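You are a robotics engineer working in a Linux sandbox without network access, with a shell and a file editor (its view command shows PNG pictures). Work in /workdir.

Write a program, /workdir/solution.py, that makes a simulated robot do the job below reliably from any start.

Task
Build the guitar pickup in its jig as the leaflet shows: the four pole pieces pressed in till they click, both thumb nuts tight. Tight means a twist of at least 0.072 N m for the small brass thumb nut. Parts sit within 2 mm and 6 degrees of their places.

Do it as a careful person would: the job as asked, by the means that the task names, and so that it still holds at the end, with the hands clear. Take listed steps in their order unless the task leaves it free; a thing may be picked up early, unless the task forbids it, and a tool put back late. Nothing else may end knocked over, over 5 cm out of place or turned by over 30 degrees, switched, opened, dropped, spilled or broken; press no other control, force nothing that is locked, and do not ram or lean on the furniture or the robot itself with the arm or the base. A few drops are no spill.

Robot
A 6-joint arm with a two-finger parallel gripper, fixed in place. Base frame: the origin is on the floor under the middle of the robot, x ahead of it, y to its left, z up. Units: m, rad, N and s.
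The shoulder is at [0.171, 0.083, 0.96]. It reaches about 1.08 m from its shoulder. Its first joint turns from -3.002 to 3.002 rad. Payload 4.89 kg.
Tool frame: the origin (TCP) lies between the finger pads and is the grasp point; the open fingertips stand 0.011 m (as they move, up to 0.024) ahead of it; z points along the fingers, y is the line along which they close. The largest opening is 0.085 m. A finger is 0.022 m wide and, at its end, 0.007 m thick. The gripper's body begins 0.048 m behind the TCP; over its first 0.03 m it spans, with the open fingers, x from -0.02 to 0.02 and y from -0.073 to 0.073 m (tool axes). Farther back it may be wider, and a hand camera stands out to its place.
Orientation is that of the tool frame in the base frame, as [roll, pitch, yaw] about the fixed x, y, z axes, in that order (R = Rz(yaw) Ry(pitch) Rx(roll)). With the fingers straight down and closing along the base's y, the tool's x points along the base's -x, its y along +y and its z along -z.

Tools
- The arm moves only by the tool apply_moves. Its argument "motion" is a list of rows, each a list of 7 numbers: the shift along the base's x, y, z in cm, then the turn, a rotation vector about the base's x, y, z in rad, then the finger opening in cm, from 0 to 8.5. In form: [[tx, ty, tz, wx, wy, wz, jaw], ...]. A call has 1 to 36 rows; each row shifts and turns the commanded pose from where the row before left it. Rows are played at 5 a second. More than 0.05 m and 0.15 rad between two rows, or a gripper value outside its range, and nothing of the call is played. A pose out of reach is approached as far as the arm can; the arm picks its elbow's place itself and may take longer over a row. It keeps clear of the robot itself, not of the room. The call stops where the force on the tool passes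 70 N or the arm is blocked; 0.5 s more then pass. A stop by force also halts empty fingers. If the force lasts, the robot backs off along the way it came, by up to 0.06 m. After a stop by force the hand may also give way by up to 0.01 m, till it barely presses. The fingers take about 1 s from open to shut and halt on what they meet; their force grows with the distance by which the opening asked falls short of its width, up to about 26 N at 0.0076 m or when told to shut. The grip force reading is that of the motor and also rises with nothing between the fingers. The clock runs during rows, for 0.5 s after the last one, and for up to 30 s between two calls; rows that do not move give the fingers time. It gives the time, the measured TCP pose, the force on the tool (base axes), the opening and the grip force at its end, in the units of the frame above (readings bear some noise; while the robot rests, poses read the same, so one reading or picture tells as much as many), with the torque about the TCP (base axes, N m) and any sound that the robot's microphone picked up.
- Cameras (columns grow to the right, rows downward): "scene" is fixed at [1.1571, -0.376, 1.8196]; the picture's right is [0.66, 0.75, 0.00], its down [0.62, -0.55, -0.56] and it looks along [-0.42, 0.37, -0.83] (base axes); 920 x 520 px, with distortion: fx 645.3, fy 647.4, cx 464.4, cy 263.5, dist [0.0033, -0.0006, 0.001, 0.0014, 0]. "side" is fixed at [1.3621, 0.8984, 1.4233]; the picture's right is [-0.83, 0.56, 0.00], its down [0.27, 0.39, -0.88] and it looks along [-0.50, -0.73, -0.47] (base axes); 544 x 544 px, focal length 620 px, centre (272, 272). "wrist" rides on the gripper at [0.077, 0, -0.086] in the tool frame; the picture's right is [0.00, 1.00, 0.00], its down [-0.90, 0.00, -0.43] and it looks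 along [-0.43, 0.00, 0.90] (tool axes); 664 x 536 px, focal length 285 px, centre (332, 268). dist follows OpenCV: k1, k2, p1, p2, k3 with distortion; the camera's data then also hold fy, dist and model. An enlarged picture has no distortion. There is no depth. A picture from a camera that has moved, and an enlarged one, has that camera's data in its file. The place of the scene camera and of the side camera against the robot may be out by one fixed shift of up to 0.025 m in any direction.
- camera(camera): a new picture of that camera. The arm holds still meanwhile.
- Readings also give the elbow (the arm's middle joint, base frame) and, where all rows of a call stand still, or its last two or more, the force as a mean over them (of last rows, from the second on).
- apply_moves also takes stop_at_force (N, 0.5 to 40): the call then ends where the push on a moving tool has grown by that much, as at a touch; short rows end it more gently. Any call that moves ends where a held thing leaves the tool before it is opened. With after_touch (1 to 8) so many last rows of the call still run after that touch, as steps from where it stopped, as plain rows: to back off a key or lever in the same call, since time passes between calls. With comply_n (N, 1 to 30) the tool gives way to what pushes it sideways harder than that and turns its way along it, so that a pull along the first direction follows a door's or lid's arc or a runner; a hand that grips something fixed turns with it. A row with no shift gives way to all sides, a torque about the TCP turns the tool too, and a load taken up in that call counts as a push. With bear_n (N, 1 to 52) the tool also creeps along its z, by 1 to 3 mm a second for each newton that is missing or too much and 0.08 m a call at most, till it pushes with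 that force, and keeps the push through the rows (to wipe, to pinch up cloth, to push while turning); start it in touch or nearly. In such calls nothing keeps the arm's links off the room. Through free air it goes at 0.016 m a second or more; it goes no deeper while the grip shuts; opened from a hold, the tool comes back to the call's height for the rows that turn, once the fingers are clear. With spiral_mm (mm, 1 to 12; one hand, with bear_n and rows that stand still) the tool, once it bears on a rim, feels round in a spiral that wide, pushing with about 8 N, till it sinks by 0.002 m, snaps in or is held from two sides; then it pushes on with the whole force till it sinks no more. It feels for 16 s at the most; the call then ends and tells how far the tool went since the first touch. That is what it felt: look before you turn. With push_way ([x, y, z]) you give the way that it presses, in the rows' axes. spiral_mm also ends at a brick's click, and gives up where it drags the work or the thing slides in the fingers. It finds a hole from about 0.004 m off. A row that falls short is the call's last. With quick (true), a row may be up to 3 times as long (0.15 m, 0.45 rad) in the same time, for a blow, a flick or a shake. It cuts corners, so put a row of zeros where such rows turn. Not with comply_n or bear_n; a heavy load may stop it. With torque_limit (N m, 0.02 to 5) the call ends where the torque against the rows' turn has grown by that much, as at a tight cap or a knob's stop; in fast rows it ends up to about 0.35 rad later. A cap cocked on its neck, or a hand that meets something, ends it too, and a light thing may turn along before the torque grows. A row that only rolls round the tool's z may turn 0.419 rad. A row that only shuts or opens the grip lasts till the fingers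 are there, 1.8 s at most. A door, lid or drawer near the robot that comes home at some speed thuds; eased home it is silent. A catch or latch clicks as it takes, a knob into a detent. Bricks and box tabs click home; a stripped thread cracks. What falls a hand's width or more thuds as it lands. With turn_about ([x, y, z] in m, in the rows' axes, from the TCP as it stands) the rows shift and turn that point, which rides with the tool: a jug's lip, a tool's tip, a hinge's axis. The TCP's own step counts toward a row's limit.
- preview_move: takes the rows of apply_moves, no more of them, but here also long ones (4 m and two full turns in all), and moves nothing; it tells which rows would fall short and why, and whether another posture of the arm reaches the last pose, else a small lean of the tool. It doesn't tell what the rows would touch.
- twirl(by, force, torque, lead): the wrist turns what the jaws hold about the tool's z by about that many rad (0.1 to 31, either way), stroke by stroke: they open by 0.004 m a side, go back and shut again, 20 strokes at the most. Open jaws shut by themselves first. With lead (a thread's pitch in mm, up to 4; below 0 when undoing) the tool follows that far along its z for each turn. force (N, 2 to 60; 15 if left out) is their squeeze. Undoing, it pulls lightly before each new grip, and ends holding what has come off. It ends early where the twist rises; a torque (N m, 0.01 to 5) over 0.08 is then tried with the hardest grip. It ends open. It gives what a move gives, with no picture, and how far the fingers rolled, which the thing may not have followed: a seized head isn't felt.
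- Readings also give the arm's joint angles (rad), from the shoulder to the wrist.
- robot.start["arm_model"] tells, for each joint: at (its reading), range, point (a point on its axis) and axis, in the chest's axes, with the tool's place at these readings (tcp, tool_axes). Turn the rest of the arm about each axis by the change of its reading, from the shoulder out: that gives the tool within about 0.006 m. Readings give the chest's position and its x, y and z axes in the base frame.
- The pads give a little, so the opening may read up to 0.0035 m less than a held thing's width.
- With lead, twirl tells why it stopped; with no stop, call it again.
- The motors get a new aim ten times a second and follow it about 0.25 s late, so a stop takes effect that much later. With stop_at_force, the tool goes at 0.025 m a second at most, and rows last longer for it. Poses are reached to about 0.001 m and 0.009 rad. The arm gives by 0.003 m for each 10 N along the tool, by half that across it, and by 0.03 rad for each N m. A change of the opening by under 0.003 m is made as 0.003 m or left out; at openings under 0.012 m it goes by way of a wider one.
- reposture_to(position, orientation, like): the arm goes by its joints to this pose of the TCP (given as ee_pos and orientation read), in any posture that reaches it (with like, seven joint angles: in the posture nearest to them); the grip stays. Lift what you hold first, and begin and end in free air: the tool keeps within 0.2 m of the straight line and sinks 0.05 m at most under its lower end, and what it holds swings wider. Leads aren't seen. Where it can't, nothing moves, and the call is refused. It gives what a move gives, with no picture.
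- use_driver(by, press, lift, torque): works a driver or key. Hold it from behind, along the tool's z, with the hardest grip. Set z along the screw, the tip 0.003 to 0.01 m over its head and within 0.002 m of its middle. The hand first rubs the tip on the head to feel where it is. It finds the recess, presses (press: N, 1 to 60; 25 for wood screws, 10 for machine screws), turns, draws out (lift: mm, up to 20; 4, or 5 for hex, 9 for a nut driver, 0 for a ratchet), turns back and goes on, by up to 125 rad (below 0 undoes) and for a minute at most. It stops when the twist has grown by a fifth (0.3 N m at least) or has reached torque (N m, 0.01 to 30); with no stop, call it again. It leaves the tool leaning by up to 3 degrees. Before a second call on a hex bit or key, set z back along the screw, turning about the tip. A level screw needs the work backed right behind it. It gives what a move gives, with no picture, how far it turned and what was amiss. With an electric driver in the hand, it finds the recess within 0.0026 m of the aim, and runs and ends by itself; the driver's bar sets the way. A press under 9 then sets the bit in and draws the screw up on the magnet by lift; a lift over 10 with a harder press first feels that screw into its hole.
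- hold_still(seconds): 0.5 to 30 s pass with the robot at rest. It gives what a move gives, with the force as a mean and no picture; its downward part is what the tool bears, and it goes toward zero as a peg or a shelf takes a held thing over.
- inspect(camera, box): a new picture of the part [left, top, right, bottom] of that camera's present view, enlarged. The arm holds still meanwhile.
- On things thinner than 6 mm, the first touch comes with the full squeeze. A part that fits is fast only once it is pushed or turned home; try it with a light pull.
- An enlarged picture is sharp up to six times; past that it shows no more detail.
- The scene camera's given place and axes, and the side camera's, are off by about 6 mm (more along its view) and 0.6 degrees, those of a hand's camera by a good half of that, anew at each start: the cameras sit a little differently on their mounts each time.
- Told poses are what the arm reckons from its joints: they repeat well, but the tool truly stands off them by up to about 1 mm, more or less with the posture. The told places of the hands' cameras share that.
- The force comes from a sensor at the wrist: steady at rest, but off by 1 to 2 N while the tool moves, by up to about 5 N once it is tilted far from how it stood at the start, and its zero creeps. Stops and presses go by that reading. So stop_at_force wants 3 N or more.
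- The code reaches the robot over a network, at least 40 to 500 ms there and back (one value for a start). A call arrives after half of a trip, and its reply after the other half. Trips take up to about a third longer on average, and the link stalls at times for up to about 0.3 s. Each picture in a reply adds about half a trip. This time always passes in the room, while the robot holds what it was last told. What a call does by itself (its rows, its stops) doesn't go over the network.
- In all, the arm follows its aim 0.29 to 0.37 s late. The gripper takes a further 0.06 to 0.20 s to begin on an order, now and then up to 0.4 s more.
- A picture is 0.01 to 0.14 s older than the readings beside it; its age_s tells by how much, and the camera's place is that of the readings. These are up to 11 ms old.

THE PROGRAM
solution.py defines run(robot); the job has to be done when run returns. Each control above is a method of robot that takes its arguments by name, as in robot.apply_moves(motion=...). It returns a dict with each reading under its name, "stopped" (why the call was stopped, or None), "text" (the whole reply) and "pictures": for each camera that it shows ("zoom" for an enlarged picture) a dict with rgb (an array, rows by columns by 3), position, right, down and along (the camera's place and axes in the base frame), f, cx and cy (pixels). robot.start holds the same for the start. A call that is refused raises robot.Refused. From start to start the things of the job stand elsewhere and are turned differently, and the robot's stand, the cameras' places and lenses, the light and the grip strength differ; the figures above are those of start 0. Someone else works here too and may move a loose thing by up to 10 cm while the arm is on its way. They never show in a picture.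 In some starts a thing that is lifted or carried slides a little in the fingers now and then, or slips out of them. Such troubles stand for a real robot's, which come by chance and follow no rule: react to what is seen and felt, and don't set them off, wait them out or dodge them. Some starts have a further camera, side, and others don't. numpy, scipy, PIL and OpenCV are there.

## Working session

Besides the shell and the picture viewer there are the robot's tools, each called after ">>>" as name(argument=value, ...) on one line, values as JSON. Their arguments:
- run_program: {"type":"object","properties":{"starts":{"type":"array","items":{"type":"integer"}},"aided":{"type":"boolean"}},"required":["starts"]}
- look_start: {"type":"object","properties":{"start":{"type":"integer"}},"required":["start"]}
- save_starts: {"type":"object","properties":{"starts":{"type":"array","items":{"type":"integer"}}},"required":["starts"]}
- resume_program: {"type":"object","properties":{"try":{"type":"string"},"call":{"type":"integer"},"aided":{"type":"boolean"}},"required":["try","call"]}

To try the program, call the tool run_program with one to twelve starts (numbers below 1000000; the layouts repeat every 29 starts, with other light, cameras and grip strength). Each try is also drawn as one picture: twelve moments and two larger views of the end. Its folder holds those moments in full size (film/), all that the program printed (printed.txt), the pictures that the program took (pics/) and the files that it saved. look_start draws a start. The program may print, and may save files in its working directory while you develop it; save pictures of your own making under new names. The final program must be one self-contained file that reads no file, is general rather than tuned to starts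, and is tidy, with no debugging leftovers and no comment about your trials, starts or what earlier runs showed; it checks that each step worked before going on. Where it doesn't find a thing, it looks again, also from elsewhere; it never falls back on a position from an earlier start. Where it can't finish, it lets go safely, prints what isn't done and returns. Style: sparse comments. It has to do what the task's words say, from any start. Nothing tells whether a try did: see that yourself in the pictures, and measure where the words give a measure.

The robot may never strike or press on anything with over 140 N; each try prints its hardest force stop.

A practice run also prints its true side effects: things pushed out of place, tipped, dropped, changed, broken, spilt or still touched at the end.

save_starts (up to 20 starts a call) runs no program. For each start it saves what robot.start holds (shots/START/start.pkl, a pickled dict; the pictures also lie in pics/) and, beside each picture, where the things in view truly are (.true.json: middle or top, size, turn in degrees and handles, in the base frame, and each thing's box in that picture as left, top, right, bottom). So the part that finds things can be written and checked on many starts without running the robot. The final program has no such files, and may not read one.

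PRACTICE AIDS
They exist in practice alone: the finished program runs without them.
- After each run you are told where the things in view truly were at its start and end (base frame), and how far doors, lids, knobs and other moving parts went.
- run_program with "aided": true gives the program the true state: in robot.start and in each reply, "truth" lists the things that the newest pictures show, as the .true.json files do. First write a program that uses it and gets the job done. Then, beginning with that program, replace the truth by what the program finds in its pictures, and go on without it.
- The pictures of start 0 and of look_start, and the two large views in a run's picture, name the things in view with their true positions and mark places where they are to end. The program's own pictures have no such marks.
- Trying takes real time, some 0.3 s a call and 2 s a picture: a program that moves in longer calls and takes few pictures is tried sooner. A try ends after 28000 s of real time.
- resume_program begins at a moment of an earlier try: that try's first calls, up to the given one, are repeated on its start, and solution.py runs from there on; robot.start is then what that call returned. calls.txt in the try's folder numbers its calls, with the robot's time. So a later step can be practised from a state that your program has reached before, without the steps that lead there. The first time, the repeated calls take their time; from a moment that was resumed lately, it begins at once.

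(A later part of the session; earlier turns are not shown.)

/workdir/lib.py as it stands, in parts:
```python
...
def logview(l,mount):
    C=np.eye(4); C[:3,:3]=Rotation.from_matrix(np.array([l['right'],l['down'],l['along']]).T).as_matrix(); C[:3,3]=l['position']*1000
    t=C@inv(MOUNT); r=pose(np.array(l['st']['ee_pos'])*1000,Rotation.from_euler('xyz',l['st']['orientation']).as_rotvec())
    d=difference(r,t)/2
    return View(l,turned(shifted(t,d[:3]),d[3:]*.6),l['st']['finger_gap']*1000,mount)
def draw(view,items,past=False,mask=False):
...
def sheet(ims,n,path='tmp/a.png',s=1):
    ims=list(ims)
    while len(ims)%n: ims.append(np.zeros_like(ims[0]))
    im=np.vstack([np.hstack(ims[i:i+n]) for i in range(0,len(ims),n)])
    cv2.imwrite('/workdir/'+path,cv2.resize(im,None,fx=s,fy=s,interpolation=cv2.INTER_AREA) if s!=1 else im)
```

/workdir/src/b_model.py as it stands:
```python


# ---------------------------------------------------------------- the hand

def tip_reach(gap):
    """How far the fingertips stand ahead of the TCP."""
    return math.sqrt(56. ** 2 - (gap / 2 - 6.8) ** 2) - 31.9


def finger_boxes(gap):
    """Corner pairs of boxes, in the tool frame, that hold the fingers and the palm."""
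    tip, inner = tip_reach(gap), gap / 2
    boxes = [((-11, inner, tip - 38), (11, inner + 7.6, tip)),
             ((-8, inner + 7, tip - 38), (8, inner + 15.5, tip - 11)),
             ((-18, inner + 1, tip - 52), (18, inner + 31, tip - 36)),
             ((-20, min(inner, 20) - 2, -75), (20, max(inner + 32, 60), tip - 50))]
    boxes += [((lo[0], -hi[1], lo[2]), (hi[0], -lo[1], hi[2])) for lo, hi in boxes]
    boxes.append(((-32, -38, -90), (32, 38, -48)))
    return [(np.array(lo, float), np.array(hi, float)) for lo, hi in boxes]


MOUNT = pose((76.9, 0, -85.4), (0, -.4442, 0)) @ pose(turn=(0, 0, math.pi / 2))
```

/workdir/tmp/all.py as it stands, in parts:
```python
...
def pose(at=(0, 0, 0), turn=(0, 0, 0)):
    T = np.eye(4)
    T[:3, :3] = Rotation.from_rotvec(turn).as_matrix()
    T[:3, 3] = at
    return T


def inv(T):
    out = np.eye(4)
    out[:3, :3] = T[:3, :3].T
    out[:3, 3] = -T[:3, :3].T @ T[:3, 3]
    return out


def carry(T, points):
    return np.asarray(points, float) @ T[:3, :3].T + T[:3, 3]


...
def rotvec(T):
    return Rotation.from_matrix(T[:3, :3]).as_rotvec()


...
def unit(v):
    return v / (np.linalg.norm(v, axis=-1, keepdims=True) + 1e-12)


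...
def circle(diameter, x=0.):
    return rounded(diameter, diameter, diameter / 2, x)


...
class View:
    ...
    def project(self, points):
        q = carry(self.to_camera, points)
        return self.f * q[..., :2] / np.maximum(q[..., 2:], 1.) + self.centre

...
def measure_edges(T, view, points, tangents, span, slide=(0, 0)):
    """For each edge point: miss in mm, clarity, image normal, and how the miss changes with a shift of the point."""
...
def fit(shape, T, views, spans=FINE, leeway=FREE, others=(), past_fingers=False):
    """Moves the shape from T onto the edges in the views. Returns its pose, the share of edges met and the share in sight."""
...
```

View /workdir/tmp/a.png

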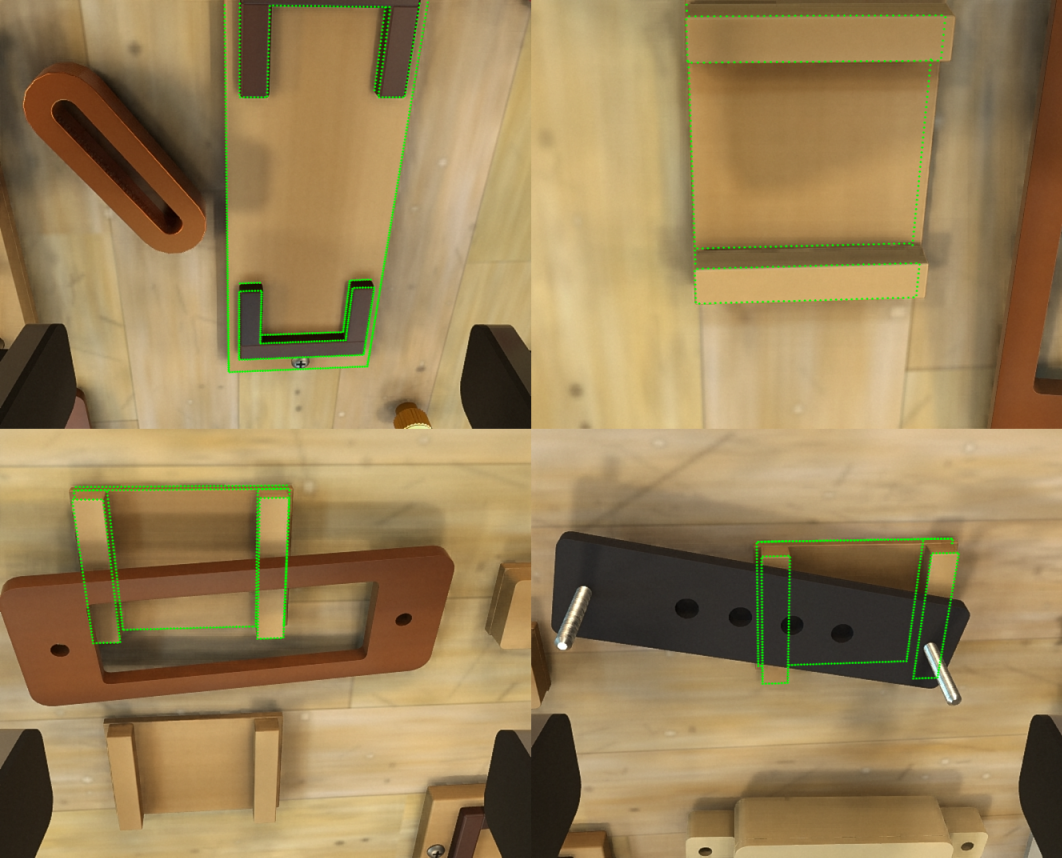

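```bash
cd /workdir
cat > meas3.py <<'E'
from lib import *
L=pickle.load(open('runs/007_start1/log.pkl','rb'))
mount=MOUNT@pose((-1.15,-1.29,2.0),np.array([-.15,2.4,-4.3])/1000)
V=[logview(l,mount) for l in L if l['tag']=='fingz']
def lines(gap,q):
    tip=tip_reach(gap)+q['tip']; i=gap/2+q['in']; w=q['w']; r=q['r']
    S=[((w,i+q['T'],tip-q['len']+1),(w,i+q['T'],tip-r-1)),((w,i+q['s'],tip-q['len']+1),(w,i+q['s'],tip-r-1)),
       ((w,i+2,tip-q['len']),(w,i+q['T']-.5,tip-q['len'])),((w-q['c'],i+.7,tip-q['c']),(w-q['c'],i+q['T']-.7,tip-q['c']))]
    if gap>20: S+=[((-w,i,tip-q['len']+4),(-w,i,tip-r-1)),((-w+r,i,tip),(w-r,i,tip))]
    P=[];Tn=[]
    for a,b in S:
        a,b=np.array(a),np.array(b); n=12
        for m in (np.array([1,1,1]),np.array([1,-1,1])):
            P.append(np.linspace(a,b,n)*m); Tn.append(np.tile(unit(b-a)*m,(n,1)))
    return np.vstack(P),np.vstack(Tn)
q={'tip':0,'in':0,'w':11,'T':7.5,'s':1.3,'len':37.5,'c':.6,'r':3}
keys=['tip','in','w','T','s','len','c']
if __name__=='__main__':
  for span in (2,1.5,1,1,.7,.5,.4,.3,.3):
    H=np.eye(len(keys))*.1;g=np.zeros(len(keys));out=[]
    for v in V:
        p,t=lines(v.gap,q); miss,cl,nm,sl=measure_edges(v.tool,v,p,t,span); w=cl/(1+(miss/(span*.4))**2)**2
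        J=np.array([(((lines(v.gap,{**q,k:q[k]+1e-3})[0]-p)*1e3@v.tool[:3,:3].T)*sl).sum(1) for k in keys]).T
        H+=J.T@(J*w[:,None]);g+=J.T@(w*miss); out.append((np.median(miss.reshape(-1,12),1),cl.reshape(-1,12).mean(1)))
    x=np.linalg.solve(H,g)
    for k,d in zip(keys,x): q[k]+=d
  print({k:round(float(x),2) for k,x in q.items()})
  for o in out: print(*o)
  ims=[]
  for v in V:
    im=draw(v,[],mask=True)
    for u in v.project(carry(v.tool,lines(v.gap,q)[0])): cv2.circle(im,tuple(np.round(u*16).astype(int)),14,(0,255,0),-1,cv2.LINE_AA,4)
    ims.append(im)
  ims+=[draw(logview(l,mount),[],mask=True) for l in L if l['tag']=='fing'][::3]
  sheet(ims,3,s=.85)
E
python3 meas3.py
```

```text
{'tip': 1.71, 'in': 0.11, 'w': 11.17, 'T': 6.35, 's': 1.3, 'len': 37.49, 'c': 1.36, 'r': 3.0}
[-0.02 -0.07 -0.02 -0.09 -0.04 -0.31  0.09 -0.46  0.04 -0.08 -0.06 -0.15] [0.82 0.91 0.99 0.99 0.48 0.76 0.91 0.   0.99 0.99 1.   0.99]
[-0.05 -0.19 -0.03 -0.23 -0.02 -0.03  0.03 -0.07 -0.14 -0.   -0.24  0.02] [1.   0.99 0.99 0.9  0.98 0.99 1.   1.   0.98 1.   1.   1.  ]
[-0.23 -0.26 -0.07 -0.25 -0.13  0.1  -0.03  0.05] [0.11 0.06 0.04 0.03 0.97 0.96 0.95 0.99]
```

View /workdir/tmp/a.png

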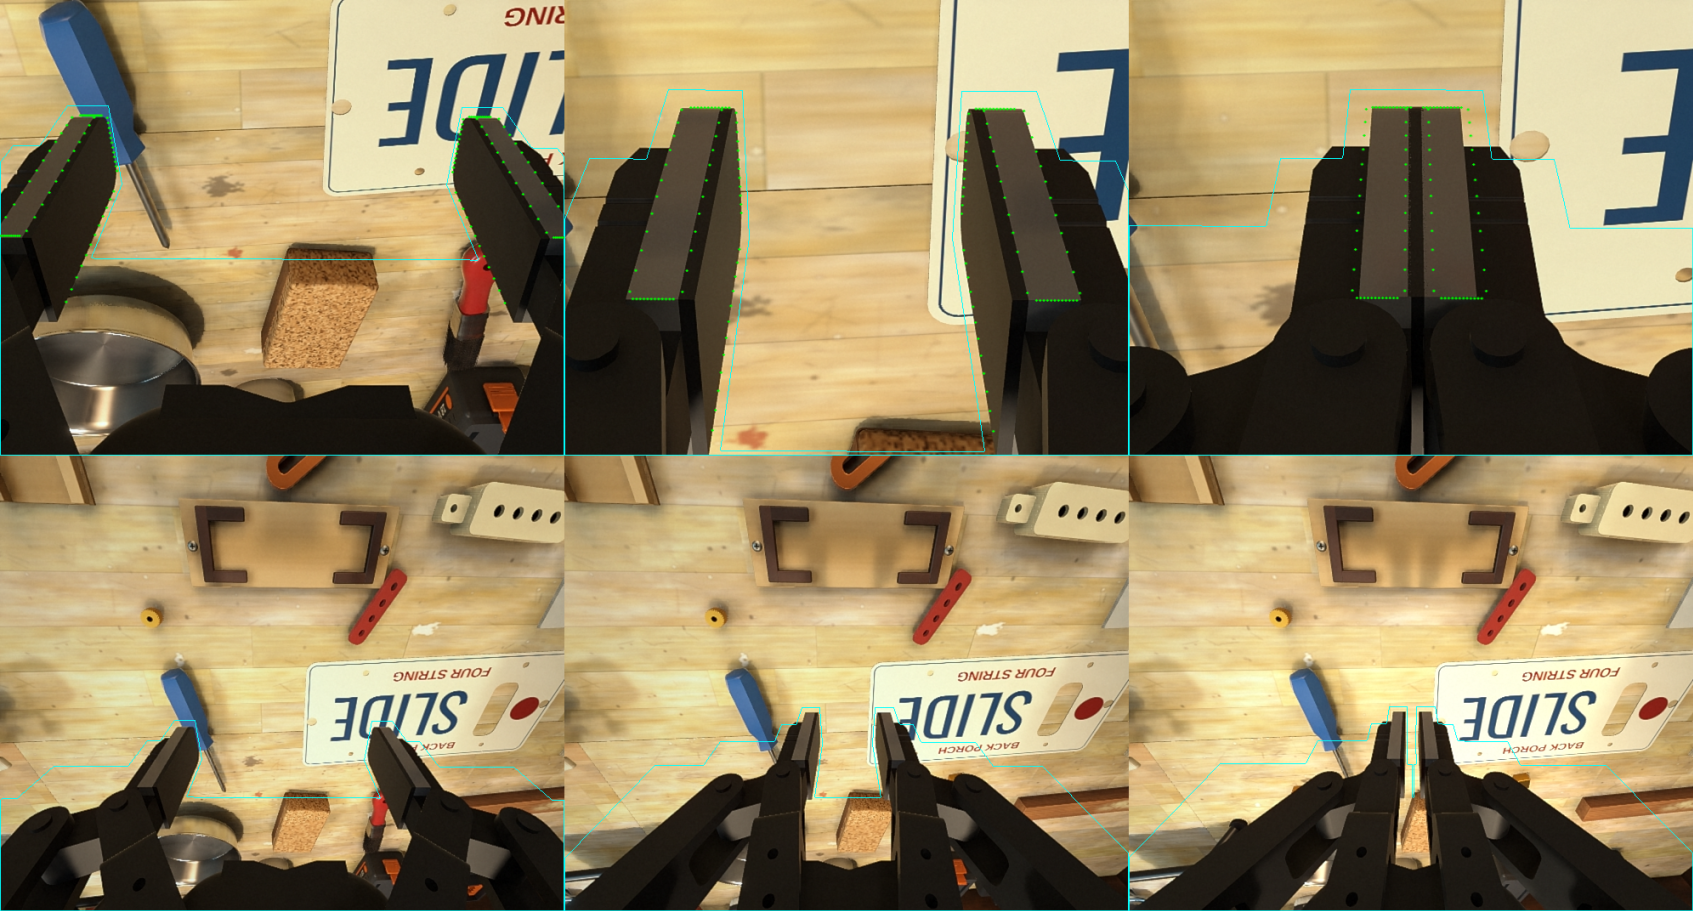

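```bash
cd /workdir; cat > cal3.py <<'E'
from lib import *
from meas3 import lines
import time
q={'tip': 1.71, 'in': 0.11, 'w': 11.17, 'T': 6.35, 's': 1.3, 'len': 37.49, 'c': 1.36, 'r': 3.0}
class Pads:
    def __init__(s,g): s.c=lines(g,q)
    def contour(s,eye): return s.c
sift=cv2.SIFT_create(1500,contrastThreshold=0.012)
def feats(v):
    k,d=sift.detectAndCompute(cv2.GaussianBlur(cv2.cvtColor(v.rgb,cv2.COLOR_RGB2GRAY),(0,0),.7),v.free)
    return np.array([p.pt for p in k])-.25,d
def matches(V):
    F=[feats(v) for v in V]; M=[]
    for i,j in itertools.combinations(range(len(V)),2):
        m=[p for p,r in cv2.BFMatcher().knnMatch(F[i][1],F[j][1],k=2) if p.distance<.75*r.distance]
        M.append((i,j,F[i][0][[p.queryIdx for p in m]],F[j][0][[p.trainIdx for p in m]]))
    return M
def gaps(V,M,mount):
    out=[];P=[]
    for i,j,a,b in M:
        A,B=V[i].tool@mount,V[j].tool@mount
        ra=unit(np.c_[(a-V[i].centre)/V[i].f,np.ones(len(a))])@A[:3,:3].T; rb=unit(np.c_[(b-V[j].centre)/V[j].f,np.ones(len(b))])@B[:3,:3].T
        n=np.cross(ra,rb); d=B[:3,3]-A[:3,3]; s=(np.cross(d,rb)*n).sum(1)/(n*n).sum(1)
        out.append(unit(n)@d/np.maximum(abs(s),100)*250); P.append(A[:3,3]+ra*s[:,None])
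    return np.concatenate(out),np.vstack(P)
for s in range(29,37):
    L=pickle.load(open(f'runs/009_start{s}/log.pkl','rb'))
    v=[logview(l,MOUNT) for l in L if l['tag']=='fingz'][0]; pads=Pads(v.gap); t0=time.time()
    C=[fit(pads,v.tool@pose(o),[v],(3,2,1.5,1,1),np.array([4,4,4,.004,.004,.004]),past_fingers=True) for o in itertools.product((-4,0,4),(-4,0,4),(0,))]
    T=max(C,key=lambda c:c[1])[0]
    T,sc,_=fit(pads,T,[v],(1,.7,.5,.4,.4,.4),np.array([4,4,4,.02,.02,.02]),past_fingers=True)
    mF=inv(T)@v.tool@MOUNT; d=inv(MOUNT)@mF
    print(s,'F',d[:3,3],rotvec(d)*1000,round(sc,2),sum(c[1]>sc*.8 for c in C),round(time.time()-t0,1))
    V=[logview(l,mF) for l in L if l['tag'] in('mid','yaw','high')]; M=matches(V)
    r,P=gaps(V,M,mF); 
    def res(x): return np.r_[gaps(V,M,MOUNT@pose(x[:3],x[3:]/1000))[0],(x[2]-d[2,3])*3]
    x=np.r_[d[:3,3],rotvec(d)*1000]
    for fs in (.5,.25): x=least_squares(res,x,loss='cauchy',f_scale=fs).x
    r2,P2=gaps(V,M,MOUNT@pose(x[:3],x[3:]/1000))
    def tz(r,P):
        z=P[(abs(r)<.7)&(abs(P[:,2]-860)<2.5),2]; return round(np.median(z),2),len(z)
    print('   S',x[:3],x[3:],len(r),np.median(abs(r)).round(2),np.median(abs(r2)).round(2),tz(r,P),tz(r2,P2))
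E
python3 cal3.py
```

```text
29 F [1.15 0.52 2.09] [ 9.15 -5.68 -2.93] 0.88 1 0.1
   S [1.13 0.24 2.08] [ 5.33 -5.52 -2.67] 2673 0.63 0.49 (np.float64(858.77), 490) (np.float64(858.6), 687)
30 F [-1.12  0.68 -2.5 ] [ 9.85  0.52 -0.35] 0.9 1 0.1
   S [-1.12  0.13 -2.53] [ 4.47  0.89 -2.3 ] 3006 0.5 0.29 (np.float64(858.97), 748) (np.float64(859.02), 1140)
31 F [-0.85 -1.49  3.4 ] [-2.85 -0.57 -0.79] 0.61 1 0.1
   S [-1.81 -0.33  3.44] [ 0.02  2.2  -1.28] 3229 0.43 0.32 (np.float64(858.9), 1064) (np.float64(859.14), 1268)
32 F [ 4.66 -1.28  2.52] [ 9.3 -9.3  1.6] 0.4 0 0.1
   S [ 1.   -1.52 11.21] [ 5.12 -2.2  -0.64] 3220 0.99 0.3 (np.float64(861.0), 295) (np.float64(859.37), 196)
33 F [-1.23  0.67 -0.05] [10.91  0.87 -0.14] 0.89 1 0.1
   S [-1.33  0.2  -0.05] [ 4.54  1.68 -2.36] 2815 0.76 0.48 (np.float64(859.09), 476) (np.float64(859.32), 800)
34 F [-1.08  0.49 -0.16] [8.59 1.24 1.51] 0.92 1 0.1
   S [-1.3  -0.32 -0.16] [1.62 2.23 1.26] 2979 0.62 0.31 (np.float64(858.99), 622) (np.float64(858.97), 1082)
35 F [-0.69  0.14  2.43] [ 0.32 -0.93 -0.05] 0.9 1 0.1
   S [-0.67  1.38 -3.24] [-9.46 -0.9  -2.44] 3211 0.58 0.29 (np.float64(858.4), 380) (np.float64(861.9), 235)
36 F [ 3.9  -0.62 -0.49] [ 1.97 -1.48 -2.65] 0.49 2 0.1
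   S [ 2.36 -1.36 -7.51] [-8.12 -0.98 -3.78] 3391 0.98 0.3 (np.float64(860.28), 184) (np.float64(861.14), 1281)
```

```bash
cd /workdir && ls && cat src/a_geom.py src/b_model.py src/c_view.py && cat lib.py dev.py && nproc && free -g
```

```text
__pycache__
cal0.py
cal1.py
cal2.py
cal3.py
dev.py
lib.py
meas.py
meas2.py
meas3.py
pics
runs
shots
solution.py
src
start0
tab.py
tmp
"""Builds a guitar pickup in its jig. Lengths are in mm, poses are 4x4 matrices in the base frame."""
import itertools
import math

import cv2
import numpy as np
from scipy import ndimage
from scipy.optimize import least_squares
from scipy.spatial.transform import Rotation

UP = np.array([0., 0., 1.])


# ---------------------------------------------------------------- geometry

def pose(at=(0, 0, 0), turn=(0, 0, 0)):
    T = np.eye(4)
    T[:3, :3] = Rotation.from_rotvec(turn).as_matrix()
    T[:3, 3] = at
    return T


def inv(T):
    out = np.eye(4)
    out[:3, :3] = T[:3, :3].T
    out[:3, 3] = -T[:3, :3].T @ T[:3, 3]
    return out


def carry(T, points):
    return np.asarray(points, float) @ T[:3, :3].T + T[:3, 3]


def shifted(T, by):
    return pose(by) @ T


def turned(T, turn, about=None):
    about = T[:3, 3] if about is None else np.asarray(about, float)
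    return pose(about, turn) @ pose(-about) @ T


def rotvec(T):
    return Rotation.from_matrix(T[:3, :3]).as_rotvec()


def difference(A, B):
    """Shift and turn, in base axes, that lead from B to A."""
    return np.r_[A[:3, 3] - B[:3, 3], rotvec(A @ inv(B))]


def norm(v):
    return float(np.linalg.norm(v))


def unit(v):
    return v / (np.linalg.norm(v, axis=-1, keepdims=True) + 1e-12)


def yaw_of(T):
    return math.atan2(T[1, 0], T[0, 0])


def tilt_of(T):
    return math.acos(np.clip(T[2, 2], -1, 1))


def wrap(angle, period=2 * math.pi):
    return (angle + period / 2) % period - period / 2


def turn_between(a, b):
    axis = np.cross(a, b)
    return unit(axis) * math.atan2(norm(axis), np.dot(a, b))


def rounded(length, width, radius=0., x=0., y=0.):
    corners = []
    for k, (sx, sy) in enumerate(((1, 1), (-1, 1), (-1, -1), (1, -1))):
        a = (k + np.linspace(0, 1, 7 if radius else 1)) * math.pi / 2
        corners.append(np.c_[x + sx * (length / 2 - radius) + radius * np.cos(a),
                             y + sy * (width / 2 - radius) + radius * np.sin(a)])
    return np.vstack(corners)


def circle(diameter, x=0.):
    return rounded(diameter, diameter, diameter / 2, x)


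def trace(outline, step):
    """Evenly spread points of a closed outline, with their tangents."""
    ring = np.vstack([outline, outline[:1]])
    run = np.r_[0, np.cumsum(np.linalg.norm(np.diff(ring, axis=0), axis=1))]
    count = max(20, round(run[-1] / step))
    at = (np.arange(count) + .5) * run[-1] / count
    here, ahead, behind = (np.c_[np.interp((at + d) % run[-1], run, ring[:, 0]),
                                 np.interp((at + d) % run[-1], run, ring[:, 1])] for d in (0, .3, -.3))
    return here, unit(ahead - behind)


class Shape:
    """A solid of upright prisms (outline, foot, top), holes (outline, foot, top) and rods (x, diameter, foot, top)."""
    CELL = .25

    def __init__(self, prisms, holes=(), rods=(), step=2.):
        self.rods = rods
        solids = list(prisms) + [(circle(d, x), z0, z1) for x, d, z0, z1 in rods]
        corners = np.vstack([o for o, _, _ in solids])
        self.lo = np.r_[corners.min(0), min(s[1] for s in solids)]
        self.hi = np.r_[corners.max(0), max(s[2] for s in solids)]
        self.middle = (self.lo + self.hi) / 2
        self.radius = norm(self.hi - self.lo) / 2
        size = np.ceil((self.hi - self.lo)[:2] / self.CELL).astype(int) + 9
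        self.foot, self.top = np.full(size, np.inf), np.full(size, -np.inf)
        for outline, z0, z1 in solids:
            inner = self._cells(outline)
            self.foot[inner] = np.minimum(self.foot[inner], z0)
            self.top[inner] = np.maximum(self.top[inner], z1)
        for outline, z0, _ in holes:
            self.top[self._cells(outline)] = z0
        self.core = ndimage.minimum_filter(self.top, 3)
        edges = []
        for outline, z0, z1 in list(prisms) + [(o[::-1], z0, z1) for o, z0, z1 in holes]:
            p, t = trace(outline, step)
            flat = np.zeros(len(p))
            for z, face in ((z1, 1), (z0, -1)):
                edges.append(np.c_[p, flat + z, t, flat, t[:, 1], -t[:, 0], flat, flat + face])
        edges = np.vstack(edges)
        free = ~self.inside(edges[:, :3] + .8 * edges[:, 6:9] - .3 * edges[:, 9:] * UP)
        self.edges = edges[free]
        self.cloud = self._surface(solids)

    def _cells(self, outline):
        mask = np.zeros(self.top.shape, np.uint8)
        corners = ((outline - self.lo[:2]) / self.CELL + 4)[:, ::-1]
        return cv2.fillPoly(mask, [np.round(corners * 16).astype(np.int32)], 1, shift=4) > 0

    def _index(self, p):
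        cell = np.round((p[..., :2] - self.lo[:2]) / self.CELL + 4).astype(int)
        return np.clip(cell[..., 0], 0, len(self.top) - 1), np.clip(cell[..., 1], 0, self.top.shape[1] - 1)

    def _surface(self, solids):
        walls = [np.c_[p, np.full(len(p), z)] for outline, z0, z1 in solids for p in [trace(outline, 2.)[0]]
                 for z in np.linspace(z0, z1, 2 + int((z1 - z0) / 4))]
        grid = np.stack(np.meshgrid(*(np.arange(self.lo[k] + 1.5, self.hi[k], 3.) for k in (0, 1))), -1).reshape(-1, 2)
        height = self.top[self._index(grid)]
        roof = np.c_[grid, height][height > self.foot[self._index(grid)]]
        return np.vstack(walls + [roof, self.edges[self.edges[:, 9] > 0, :3]])

    def inside(self, p):
        cell = self._index(p)
        return (p[..., 2] < self.core[cell] - .2) & (p[..., 2] > self.foot[cell] + .05)

    def hides(self, points, eye):
        """Which of the points this solid hides from the eye; all in its own frame."""
        way = unit(eye - points)
        with np.errstate(divide='ignore', invalid='ignore'):
            a, b = (self.lo - points) / way, (self.hi - points) / way
        near = np.fmax(np.fmin(a, b).max(1), .5)
        far = np.fmax(a, b).min(1)
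        hidden = far > near
        reach = near[hidden, None] + (far - near)[hidden, None] * np.linspace(.02, .98, 14)
        hidden[hidden] = self.inside(points[hidden, None] + reach[..., None] * way[hidden, None]).any(1)
        return hidden

    def contour(self, eye):
        """Points and tangents of the edges that show from the eye."""
        p, t, side, face = self.edges[:, :3], self.edges[:, 3:6], self.edges[:, 6:9], self.edges[:, 9]
        way = unit(eye - p)
        shows = ((way * side).sum(1) > .05) | (way[:, 2] * face > 0)
        points, tangents = [p[shows]], [t[shows]]
        for x, diameter, z0, z1 in self.rods:
            axis = np.array([[x, 0, z] for z in np.arange(z0 + 1.5, z1 - 1, 1.5)])
            across = unit(np.cross(UP, eye - axis[0])) * diameter / 2
            points += [axis + across, axis - across]
            tangents.append(np.tile(UP, (2 * len(axis), 1)))
        points, tangents = np.vstack(points), np.vstack(tangents)
        shows = ~self.hides(points, eye)
        return points[shows], tangents[shows]


# ---------------------------------------------------------------- the hand

def tip_reach(gap):
    """How far the fingertips stand ahead of the TCP."""
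    return math.sqrt(56. ** 2 - (gap / 2 - 6.8) ** 2) - 31.9


def finger_boxes(gap):
    """Corner pairs of boxes, in the tool frame, that hold the fingers and the palm."""
    tip, inner = tip_reach(gap), gap / 2
    boxes = [((-11, inner, tip - 38), (11, inner + 7.6, tip)),
             ((-8, inner + 7, tip - 38), (8, inner + 15.5, tip - 11)),
             ((-18, inner + 1, tip - 52), (18, inner + 31, tip - 36)),
             ((-20, min(inner, 20) - 2, -75), (20, max(inner + 32, 60), tip - 50))]
    boxes += [((lo[0], -hi[1], lo[2]), (hi[0], -lo[1], hi[2])) for lo, hi in boxes]
    boxes.append(((-32, -38, -90), (32, 38, -48)))
    return [(np.array(lo, float), np.array(hi, float)) for lo, hi in boxes]


MOUNT = pose((76.9, 0, -85.4), (0, -.4442, 0)) @ pose(turn=(0, 0, math.pi / 2))


# ---------------------------------------------------------------- pictures

class View:
    """A picture of the hand camera, with the tool's pose and opening at that time."""
    BLURS = (1., 2., 4.)

    def __init__(self, picture, tool, gap, mount):
        self.rgb, self.tool, self.gap = picture['rgb'], tool, gap
        self.f, self.centre = picture['f'], np.array([picture['cx'], picture['cy']]) - .5
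        self.fields = {}
        self.remount(mount)

    def remount(self, mount):
        self.camera = self.tool @ mount
        self.eye, self.to_camera = self.camera[:3, 3], inv(self.camera)
        self.free = np.ones(self.rgb.shape[:2], np.uint8)
        for lo, hi in finger_boxes(self.gap):
            corners = carry(self.tool, list(itertools.product(*zip(lo - 1, hi + 1))))
            cv2.fillConvexPoly(self.free, cv2.convexHull(self.project(corners).astype(np.int32)), 0)

    def project(self, points):
        q = carry(self.to_camera, points)
        return self.f * q[..., :2] / np.maximum(q[..., 2:], 1.) + self.centre

    def rays(self, pixels):
        q = (np.asarray(pixels, float) - self.centre) / self.f
        return np.concatenate([q, np.ones_like(q[..., :1])], -1) @ self.camera[:3, :3].T

    def on_level(self, pixels, z):
        rays = self.rays(pixels)
        return self.eye + rays * (z - self.eye[2]) / rays[..., 2:]

    def sees(self, points, past_fingers=False):
        u, v = np.round(self.project(points)).astype(int).T
        h, w = self.free.shape
        framed = (u > 2) & (v > 2) & (u < w - 3) & (v < h - 3)
        return framed if past_fingers else framed & (self.free[v.clip(0, h - 1), u.clip(0, w - 1)] > 0)

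    def sample(self, image, pixels):
        grid = np.asarray(pixels, np.float32)
        return cv2.remap(image, grid if grid.ndim == 3 else grid[None], None, cv2.INTER_LINEAR)

    def field(self, blur):
        if blur not in self.fields:
            self.fields[blur] = edge_field(self.rgb, blur)
        return self.fields[blur]

    def edges_near(self, pixels, normals, span):
        """Offset along each normal of the likeliest edge within span pixels, and its strength."""
        blur = min(self.BLURS, key=lambda b: abs(math.log(b * 5 / span)))
        steps = np.linspace(-1, 1, 13)
        field = self.sample(self.field(blur), pixels[:, None] + (steps * span)[:, None] * normals[:, None])
        nx, ny = normals[:, :1], normals[:, 1:]
        power = np.sqrt(np.maximum(field[..., 0] * (nx * nx - ny * ny) + field[..., 1] * 2 * nx * ny, 0))
        before, here, after = power[:, :-2], power[:, 1:-1], power[:, 2:]
        clarity = here ** 2 / (here ** 2 + FAINT_EDGE ** 2) * ((here >= before) & (here > after))
        rows, best = np.arange(len(pixels)), (clarity * np.exp(-1.5 * steps[1:-1] ** 2)).argmax(1)
        before, here, after = before[rows, best], here[rows, best], after[rows, best]
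        between = np.clip((after - before) / (2 * np.maximum(2 * here - before - after, 1e-9)), -.5, .5)
        return (best - 5 + between) * span / 6, clarity[rows, best]


FAINT_EDGE = .1


def edge_field(rgb, blur):
    """Colour gradient as a vector of doubled angle; its length is the squared step height."""
    level = cv2.GaussianBlur(np.log(rgb.astype(np.float32) + 25), (0, 0), blur)
    gx, gy = (cv2.Sobel(level, -1, k, 1 - k, scale=math.hypot(blur, 1) * 2.5 / 8) for k in (1, 0))
    return np.dstack([(gx * gx - gy * gy).sum(2), (2 * gx * gy).sum(2)])


def visible_edges(shape, T, view, others=(), past_fingers=False):
    """The edges of a shape at T that the view can show, and the count of those that face it."""
    points, tangents = shape.contour(carry(inv(T), view.eye))
    world = carry(T, points)
    keep = view.sees(world, past_fingers)
    for other, at in others:
        back = inv(at)
        keep[keep] = ~other.hides(carry(back, world[keep]), carry(back, view.eye))
    return points[keep], tangents[keep], len(points)


def measure_edges(T, view, points, tangents, span, slide=(0, 0)):
    """For each edge point: miss in mm, clarity, image normal, and how the miss changes with a shift of the point."""
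    world = carry(T, points)
    pixels = view.project(world)
    along = unit(view.project(world + .1 * tangents @ T[:3, :3].T) - pixels)
    normals = np.c_[-along[:, 1], along[:, 0]]
    q = carry(view.to_camera, world)
    scale = view.f / q[:, 2]
    offset, clarity = view.edges_near(pixels + np.outer(scale, slide), normals, max(span * scale.mean(), 2.5))
    slope = np.c_[normals, -(normals * q[:, :2]).sum(1) / q[:, 2]] @ view.camera[:3, :3].T
    return offset / scale, clarity, normals, slope


FREE = np.array([20, 20, 20, .7, .7, .7])
COARSE, FINE = (4, 3, 2, 1.5, 1, 1), (2, 1.4, 1, .7, .5, .5)


def fit(shape, T, views, spans=FINE, leeway=FREE, others=(), past_fingers=False):
    """Moves the shape from T onto the edges in the views. Returns its pose, the share of edges met and the share in sight."""
    first, slides = T, np.zeros((len(views), 2))
    stiffness = np.r_[1 / np.square(leeway), np.full(slides.size, 1 / .2 ** 2)]
    met = shown = facing = 0
    for k, span in enumerate(spans):
        if k % 3 == 0:
            seen = [visible_edges(shape, T, v, others, past_fingers) for v in views]
        H = np.diag(stiffness)
        g = -stiffness * np.r_[difference(T, first), slides.ravel()]
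        met = shown = facing = 0
        for n, (view, (points, tangents, count)) in enumerate(zip(views, seen)):
            if len(points) < 8:
                continue
            miss, clarity, normals, slope = measure_edges(T, view, points, tangents, span, slides[n])
            pixel = norm(T[:3, 3] - view.eye) / view.f
            width = max(span * .3, pixel * .8)
            weight = clarity / (1 + (miss / width) ** 2) ** 2 / (2 * width) ** 2
            J = np.zeros((len(points), len(g)))
            J[:, :3], J[:, 3:6] = slope, np.cross(points @ T[:3, :3].T, slope)
            J[:, 6 + 2 * n:8 + 2 * n] = normals
            H, g = H + J.T @ (J * weight[:, None]), g + J.T @ (weight * miss)
            met += (clarity * np.exp(-(miss / max(.3, pixel)) ** 2)).sum()
            shown, facing = shown + len(points), facing + count
        step = np.linalg.solve(H, g)
        T, slides = turned(shifted(T, step[:3]), step[3:6]), slides + step[6:].reshape(-1, 2)
    return T, met / max(shown, 1), shown / max(facing, 1)
import glob,pickle
SRC=''.join(open(f).read() for f in sorted(glob.glob('/workdir/src/*.py')))
exec(compile(SRC,'/workdir/tmp/all.py','exec')); open('/workdir/tmp/all.py','w').write(SRC)
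np.set_printoptions(precision=2,suppress=True,linewidth=170)
def logview(l,mount):
    C=np.eye(4); C[:3,:3]=Rotation.from_matrix(np.array([l['right'],l['down'],l['along']]).T).as_matrix(); C[:3,3]=l['position']*1000
    t=C@inv(MOUNT); r=pose(np.array(l['st']['ee_pos'])*1000,Rotation.from_euler('xyz',l['st']['orientation']).as_rotvec())
    d=difference(r,t)/2
    return View(l,turned(shifted(t,d[:3]),d[3:]*.6),l['st']['finger_gap']*1000,mount)
def draw(view,items,past=False,mask=False):
    im=np.ascontiguousarray(view.rgb[...,::-1]).copy()
    if mask:
        cv2.drawContours(im,cv2.findContours(1-view.free,cv2.RETR_LIST,cv2.CHAIN_APPROX_NONE)[0],-1,(255,255,0),1)
    for k,(s,T) in enumerate(items):
        p,t,n=visible_edges(s,T,view,[o for j,o in enumerate(items) if j!=k],past)
        if len(p):
            for u in view.project(carry(T,p)): cv2.circle(im,tuple(np.round(u*16).astype(int)),12,(0,255,0) if k%2==0 else (255,128,0),-1,cv2.LINE_AA,4)
    return im
def sheet(ims,n,path='tmp/a.png',s=1):
    ims=list(ims)
    while len(ims)%n: ims.append(np.zeros_like(ims[0]))
    im=np.vstack([np.hstack(ims[i:i+n]) for i in range(0,len(ims),n)])
    cv2.imwrite('/workdir/'+path,cv2.resize(im,None,fx=s,fy=s,interpolation=cv2.INTER_AREA) if s!=1 else im)
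import numpy as np, pickle, time
from scipy.spatial.transform import Rotation as Rot
DOWN=Rot.from_euler('xyz',[np.pi,0,np.pi])
class D:
    def __init__(s,robot):
        s.r=robot; s.st=robot.start; s.p=np.array(s.st['ee_pos']); s.R=Rot.from_euler('xyz',s.st['orientation']); s.yaw=0; s.jaw=8.5; s.log=[]
    def go(s,p,yaw=None,tilt=(0,0),jaw=None,still=1):
        if jaw is not None: s.jaw=jaw
        yaw=s.yaw if yaw is None else yaw
        R=Rot.from_euler('z',yaw)*DOWN*Rot.from_euler('xy',tilt)
        d=np.array(p)-s.p
        t0=(Rot.from_euler('z',s.yaw)*DOWN).inv()*s.R
        n=int(max(np.ceil(np.linalg.norm(d)/0.045),np.ceil((abs(yaw-s.yaw)+(t0.inv()*Rot.from_euler('xy',tilt)).magnitude())/0.14),1))
        rows=[];prev=s.R
        for k in range(1,n+1):
            a=k/n
            Rk=Rot.from_euler('z',s.yaw+(yaw-s.yaw)*a)*DOWN*Rot.from_rotvec(t0.as_rotvec()*(1-a)+Rot.from_euler('xy',tilt).as_rotvec()*a)
            rows.append([*(d/n*100),*(Rk*prev.inv()).as_rotvec(),s.jaw]);prev=Rk
        rows+=[[0,0,0,0,0,0,s.jaw]]*still
        while rows:
            s.st=s.r.apply_moves(motion=rows[:36]); rows=rows[36:]
            if 'reach' in s.st['text'] or s.st['stopped']: print('SHORT',p)
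        s.p=np.array(p,float);s.R=R;s.yaw=yaw
    def pic(s,tag,box=None):
        t=time.time()
        r=s.r.camera(camera='wrist') if box is None else s.r.inspect(camera='wrist',box=[int(round(b)) for b in box])
        p=dict(list(r['pictures'].values())[0]); p.update(tag=tag,st={k:v for k,v in s.st.items() if k not in('pictures','truth','text')},truth=r.get('truth'),box=box,cmd=(s.p.copy(),s.R.as_matrix()))
        s.log.append(p)
    def look(s,tag,P,size):
        c=s.p+s.R.apply([.077,0,-.0855]); a=s.R.apply([-.4297,0,.903]); r=s.R.apply([0,1,0]); dn=np.cross(a,r)
        d=np.array(P)-c; z=d@a; u=332+284.7*(d@r)/z; v=268+284.7*(d@dn)/z; h=min(332,max(56,size*284.7/z/2))
        u=np.clip(u,h,664-h); v=np.clip(v,h*.807,536-h*.807)
        s.pic(tag,[u-h,v-h*.807,u+h,v+h*.807])
    def save(s): pickle.dump(s.log,open('log.pkl','wb'))
2
               total        used        free      shared  buff/cache   available
Mem:               3           0           3           0           0           3
Swap:              0           0           0
```

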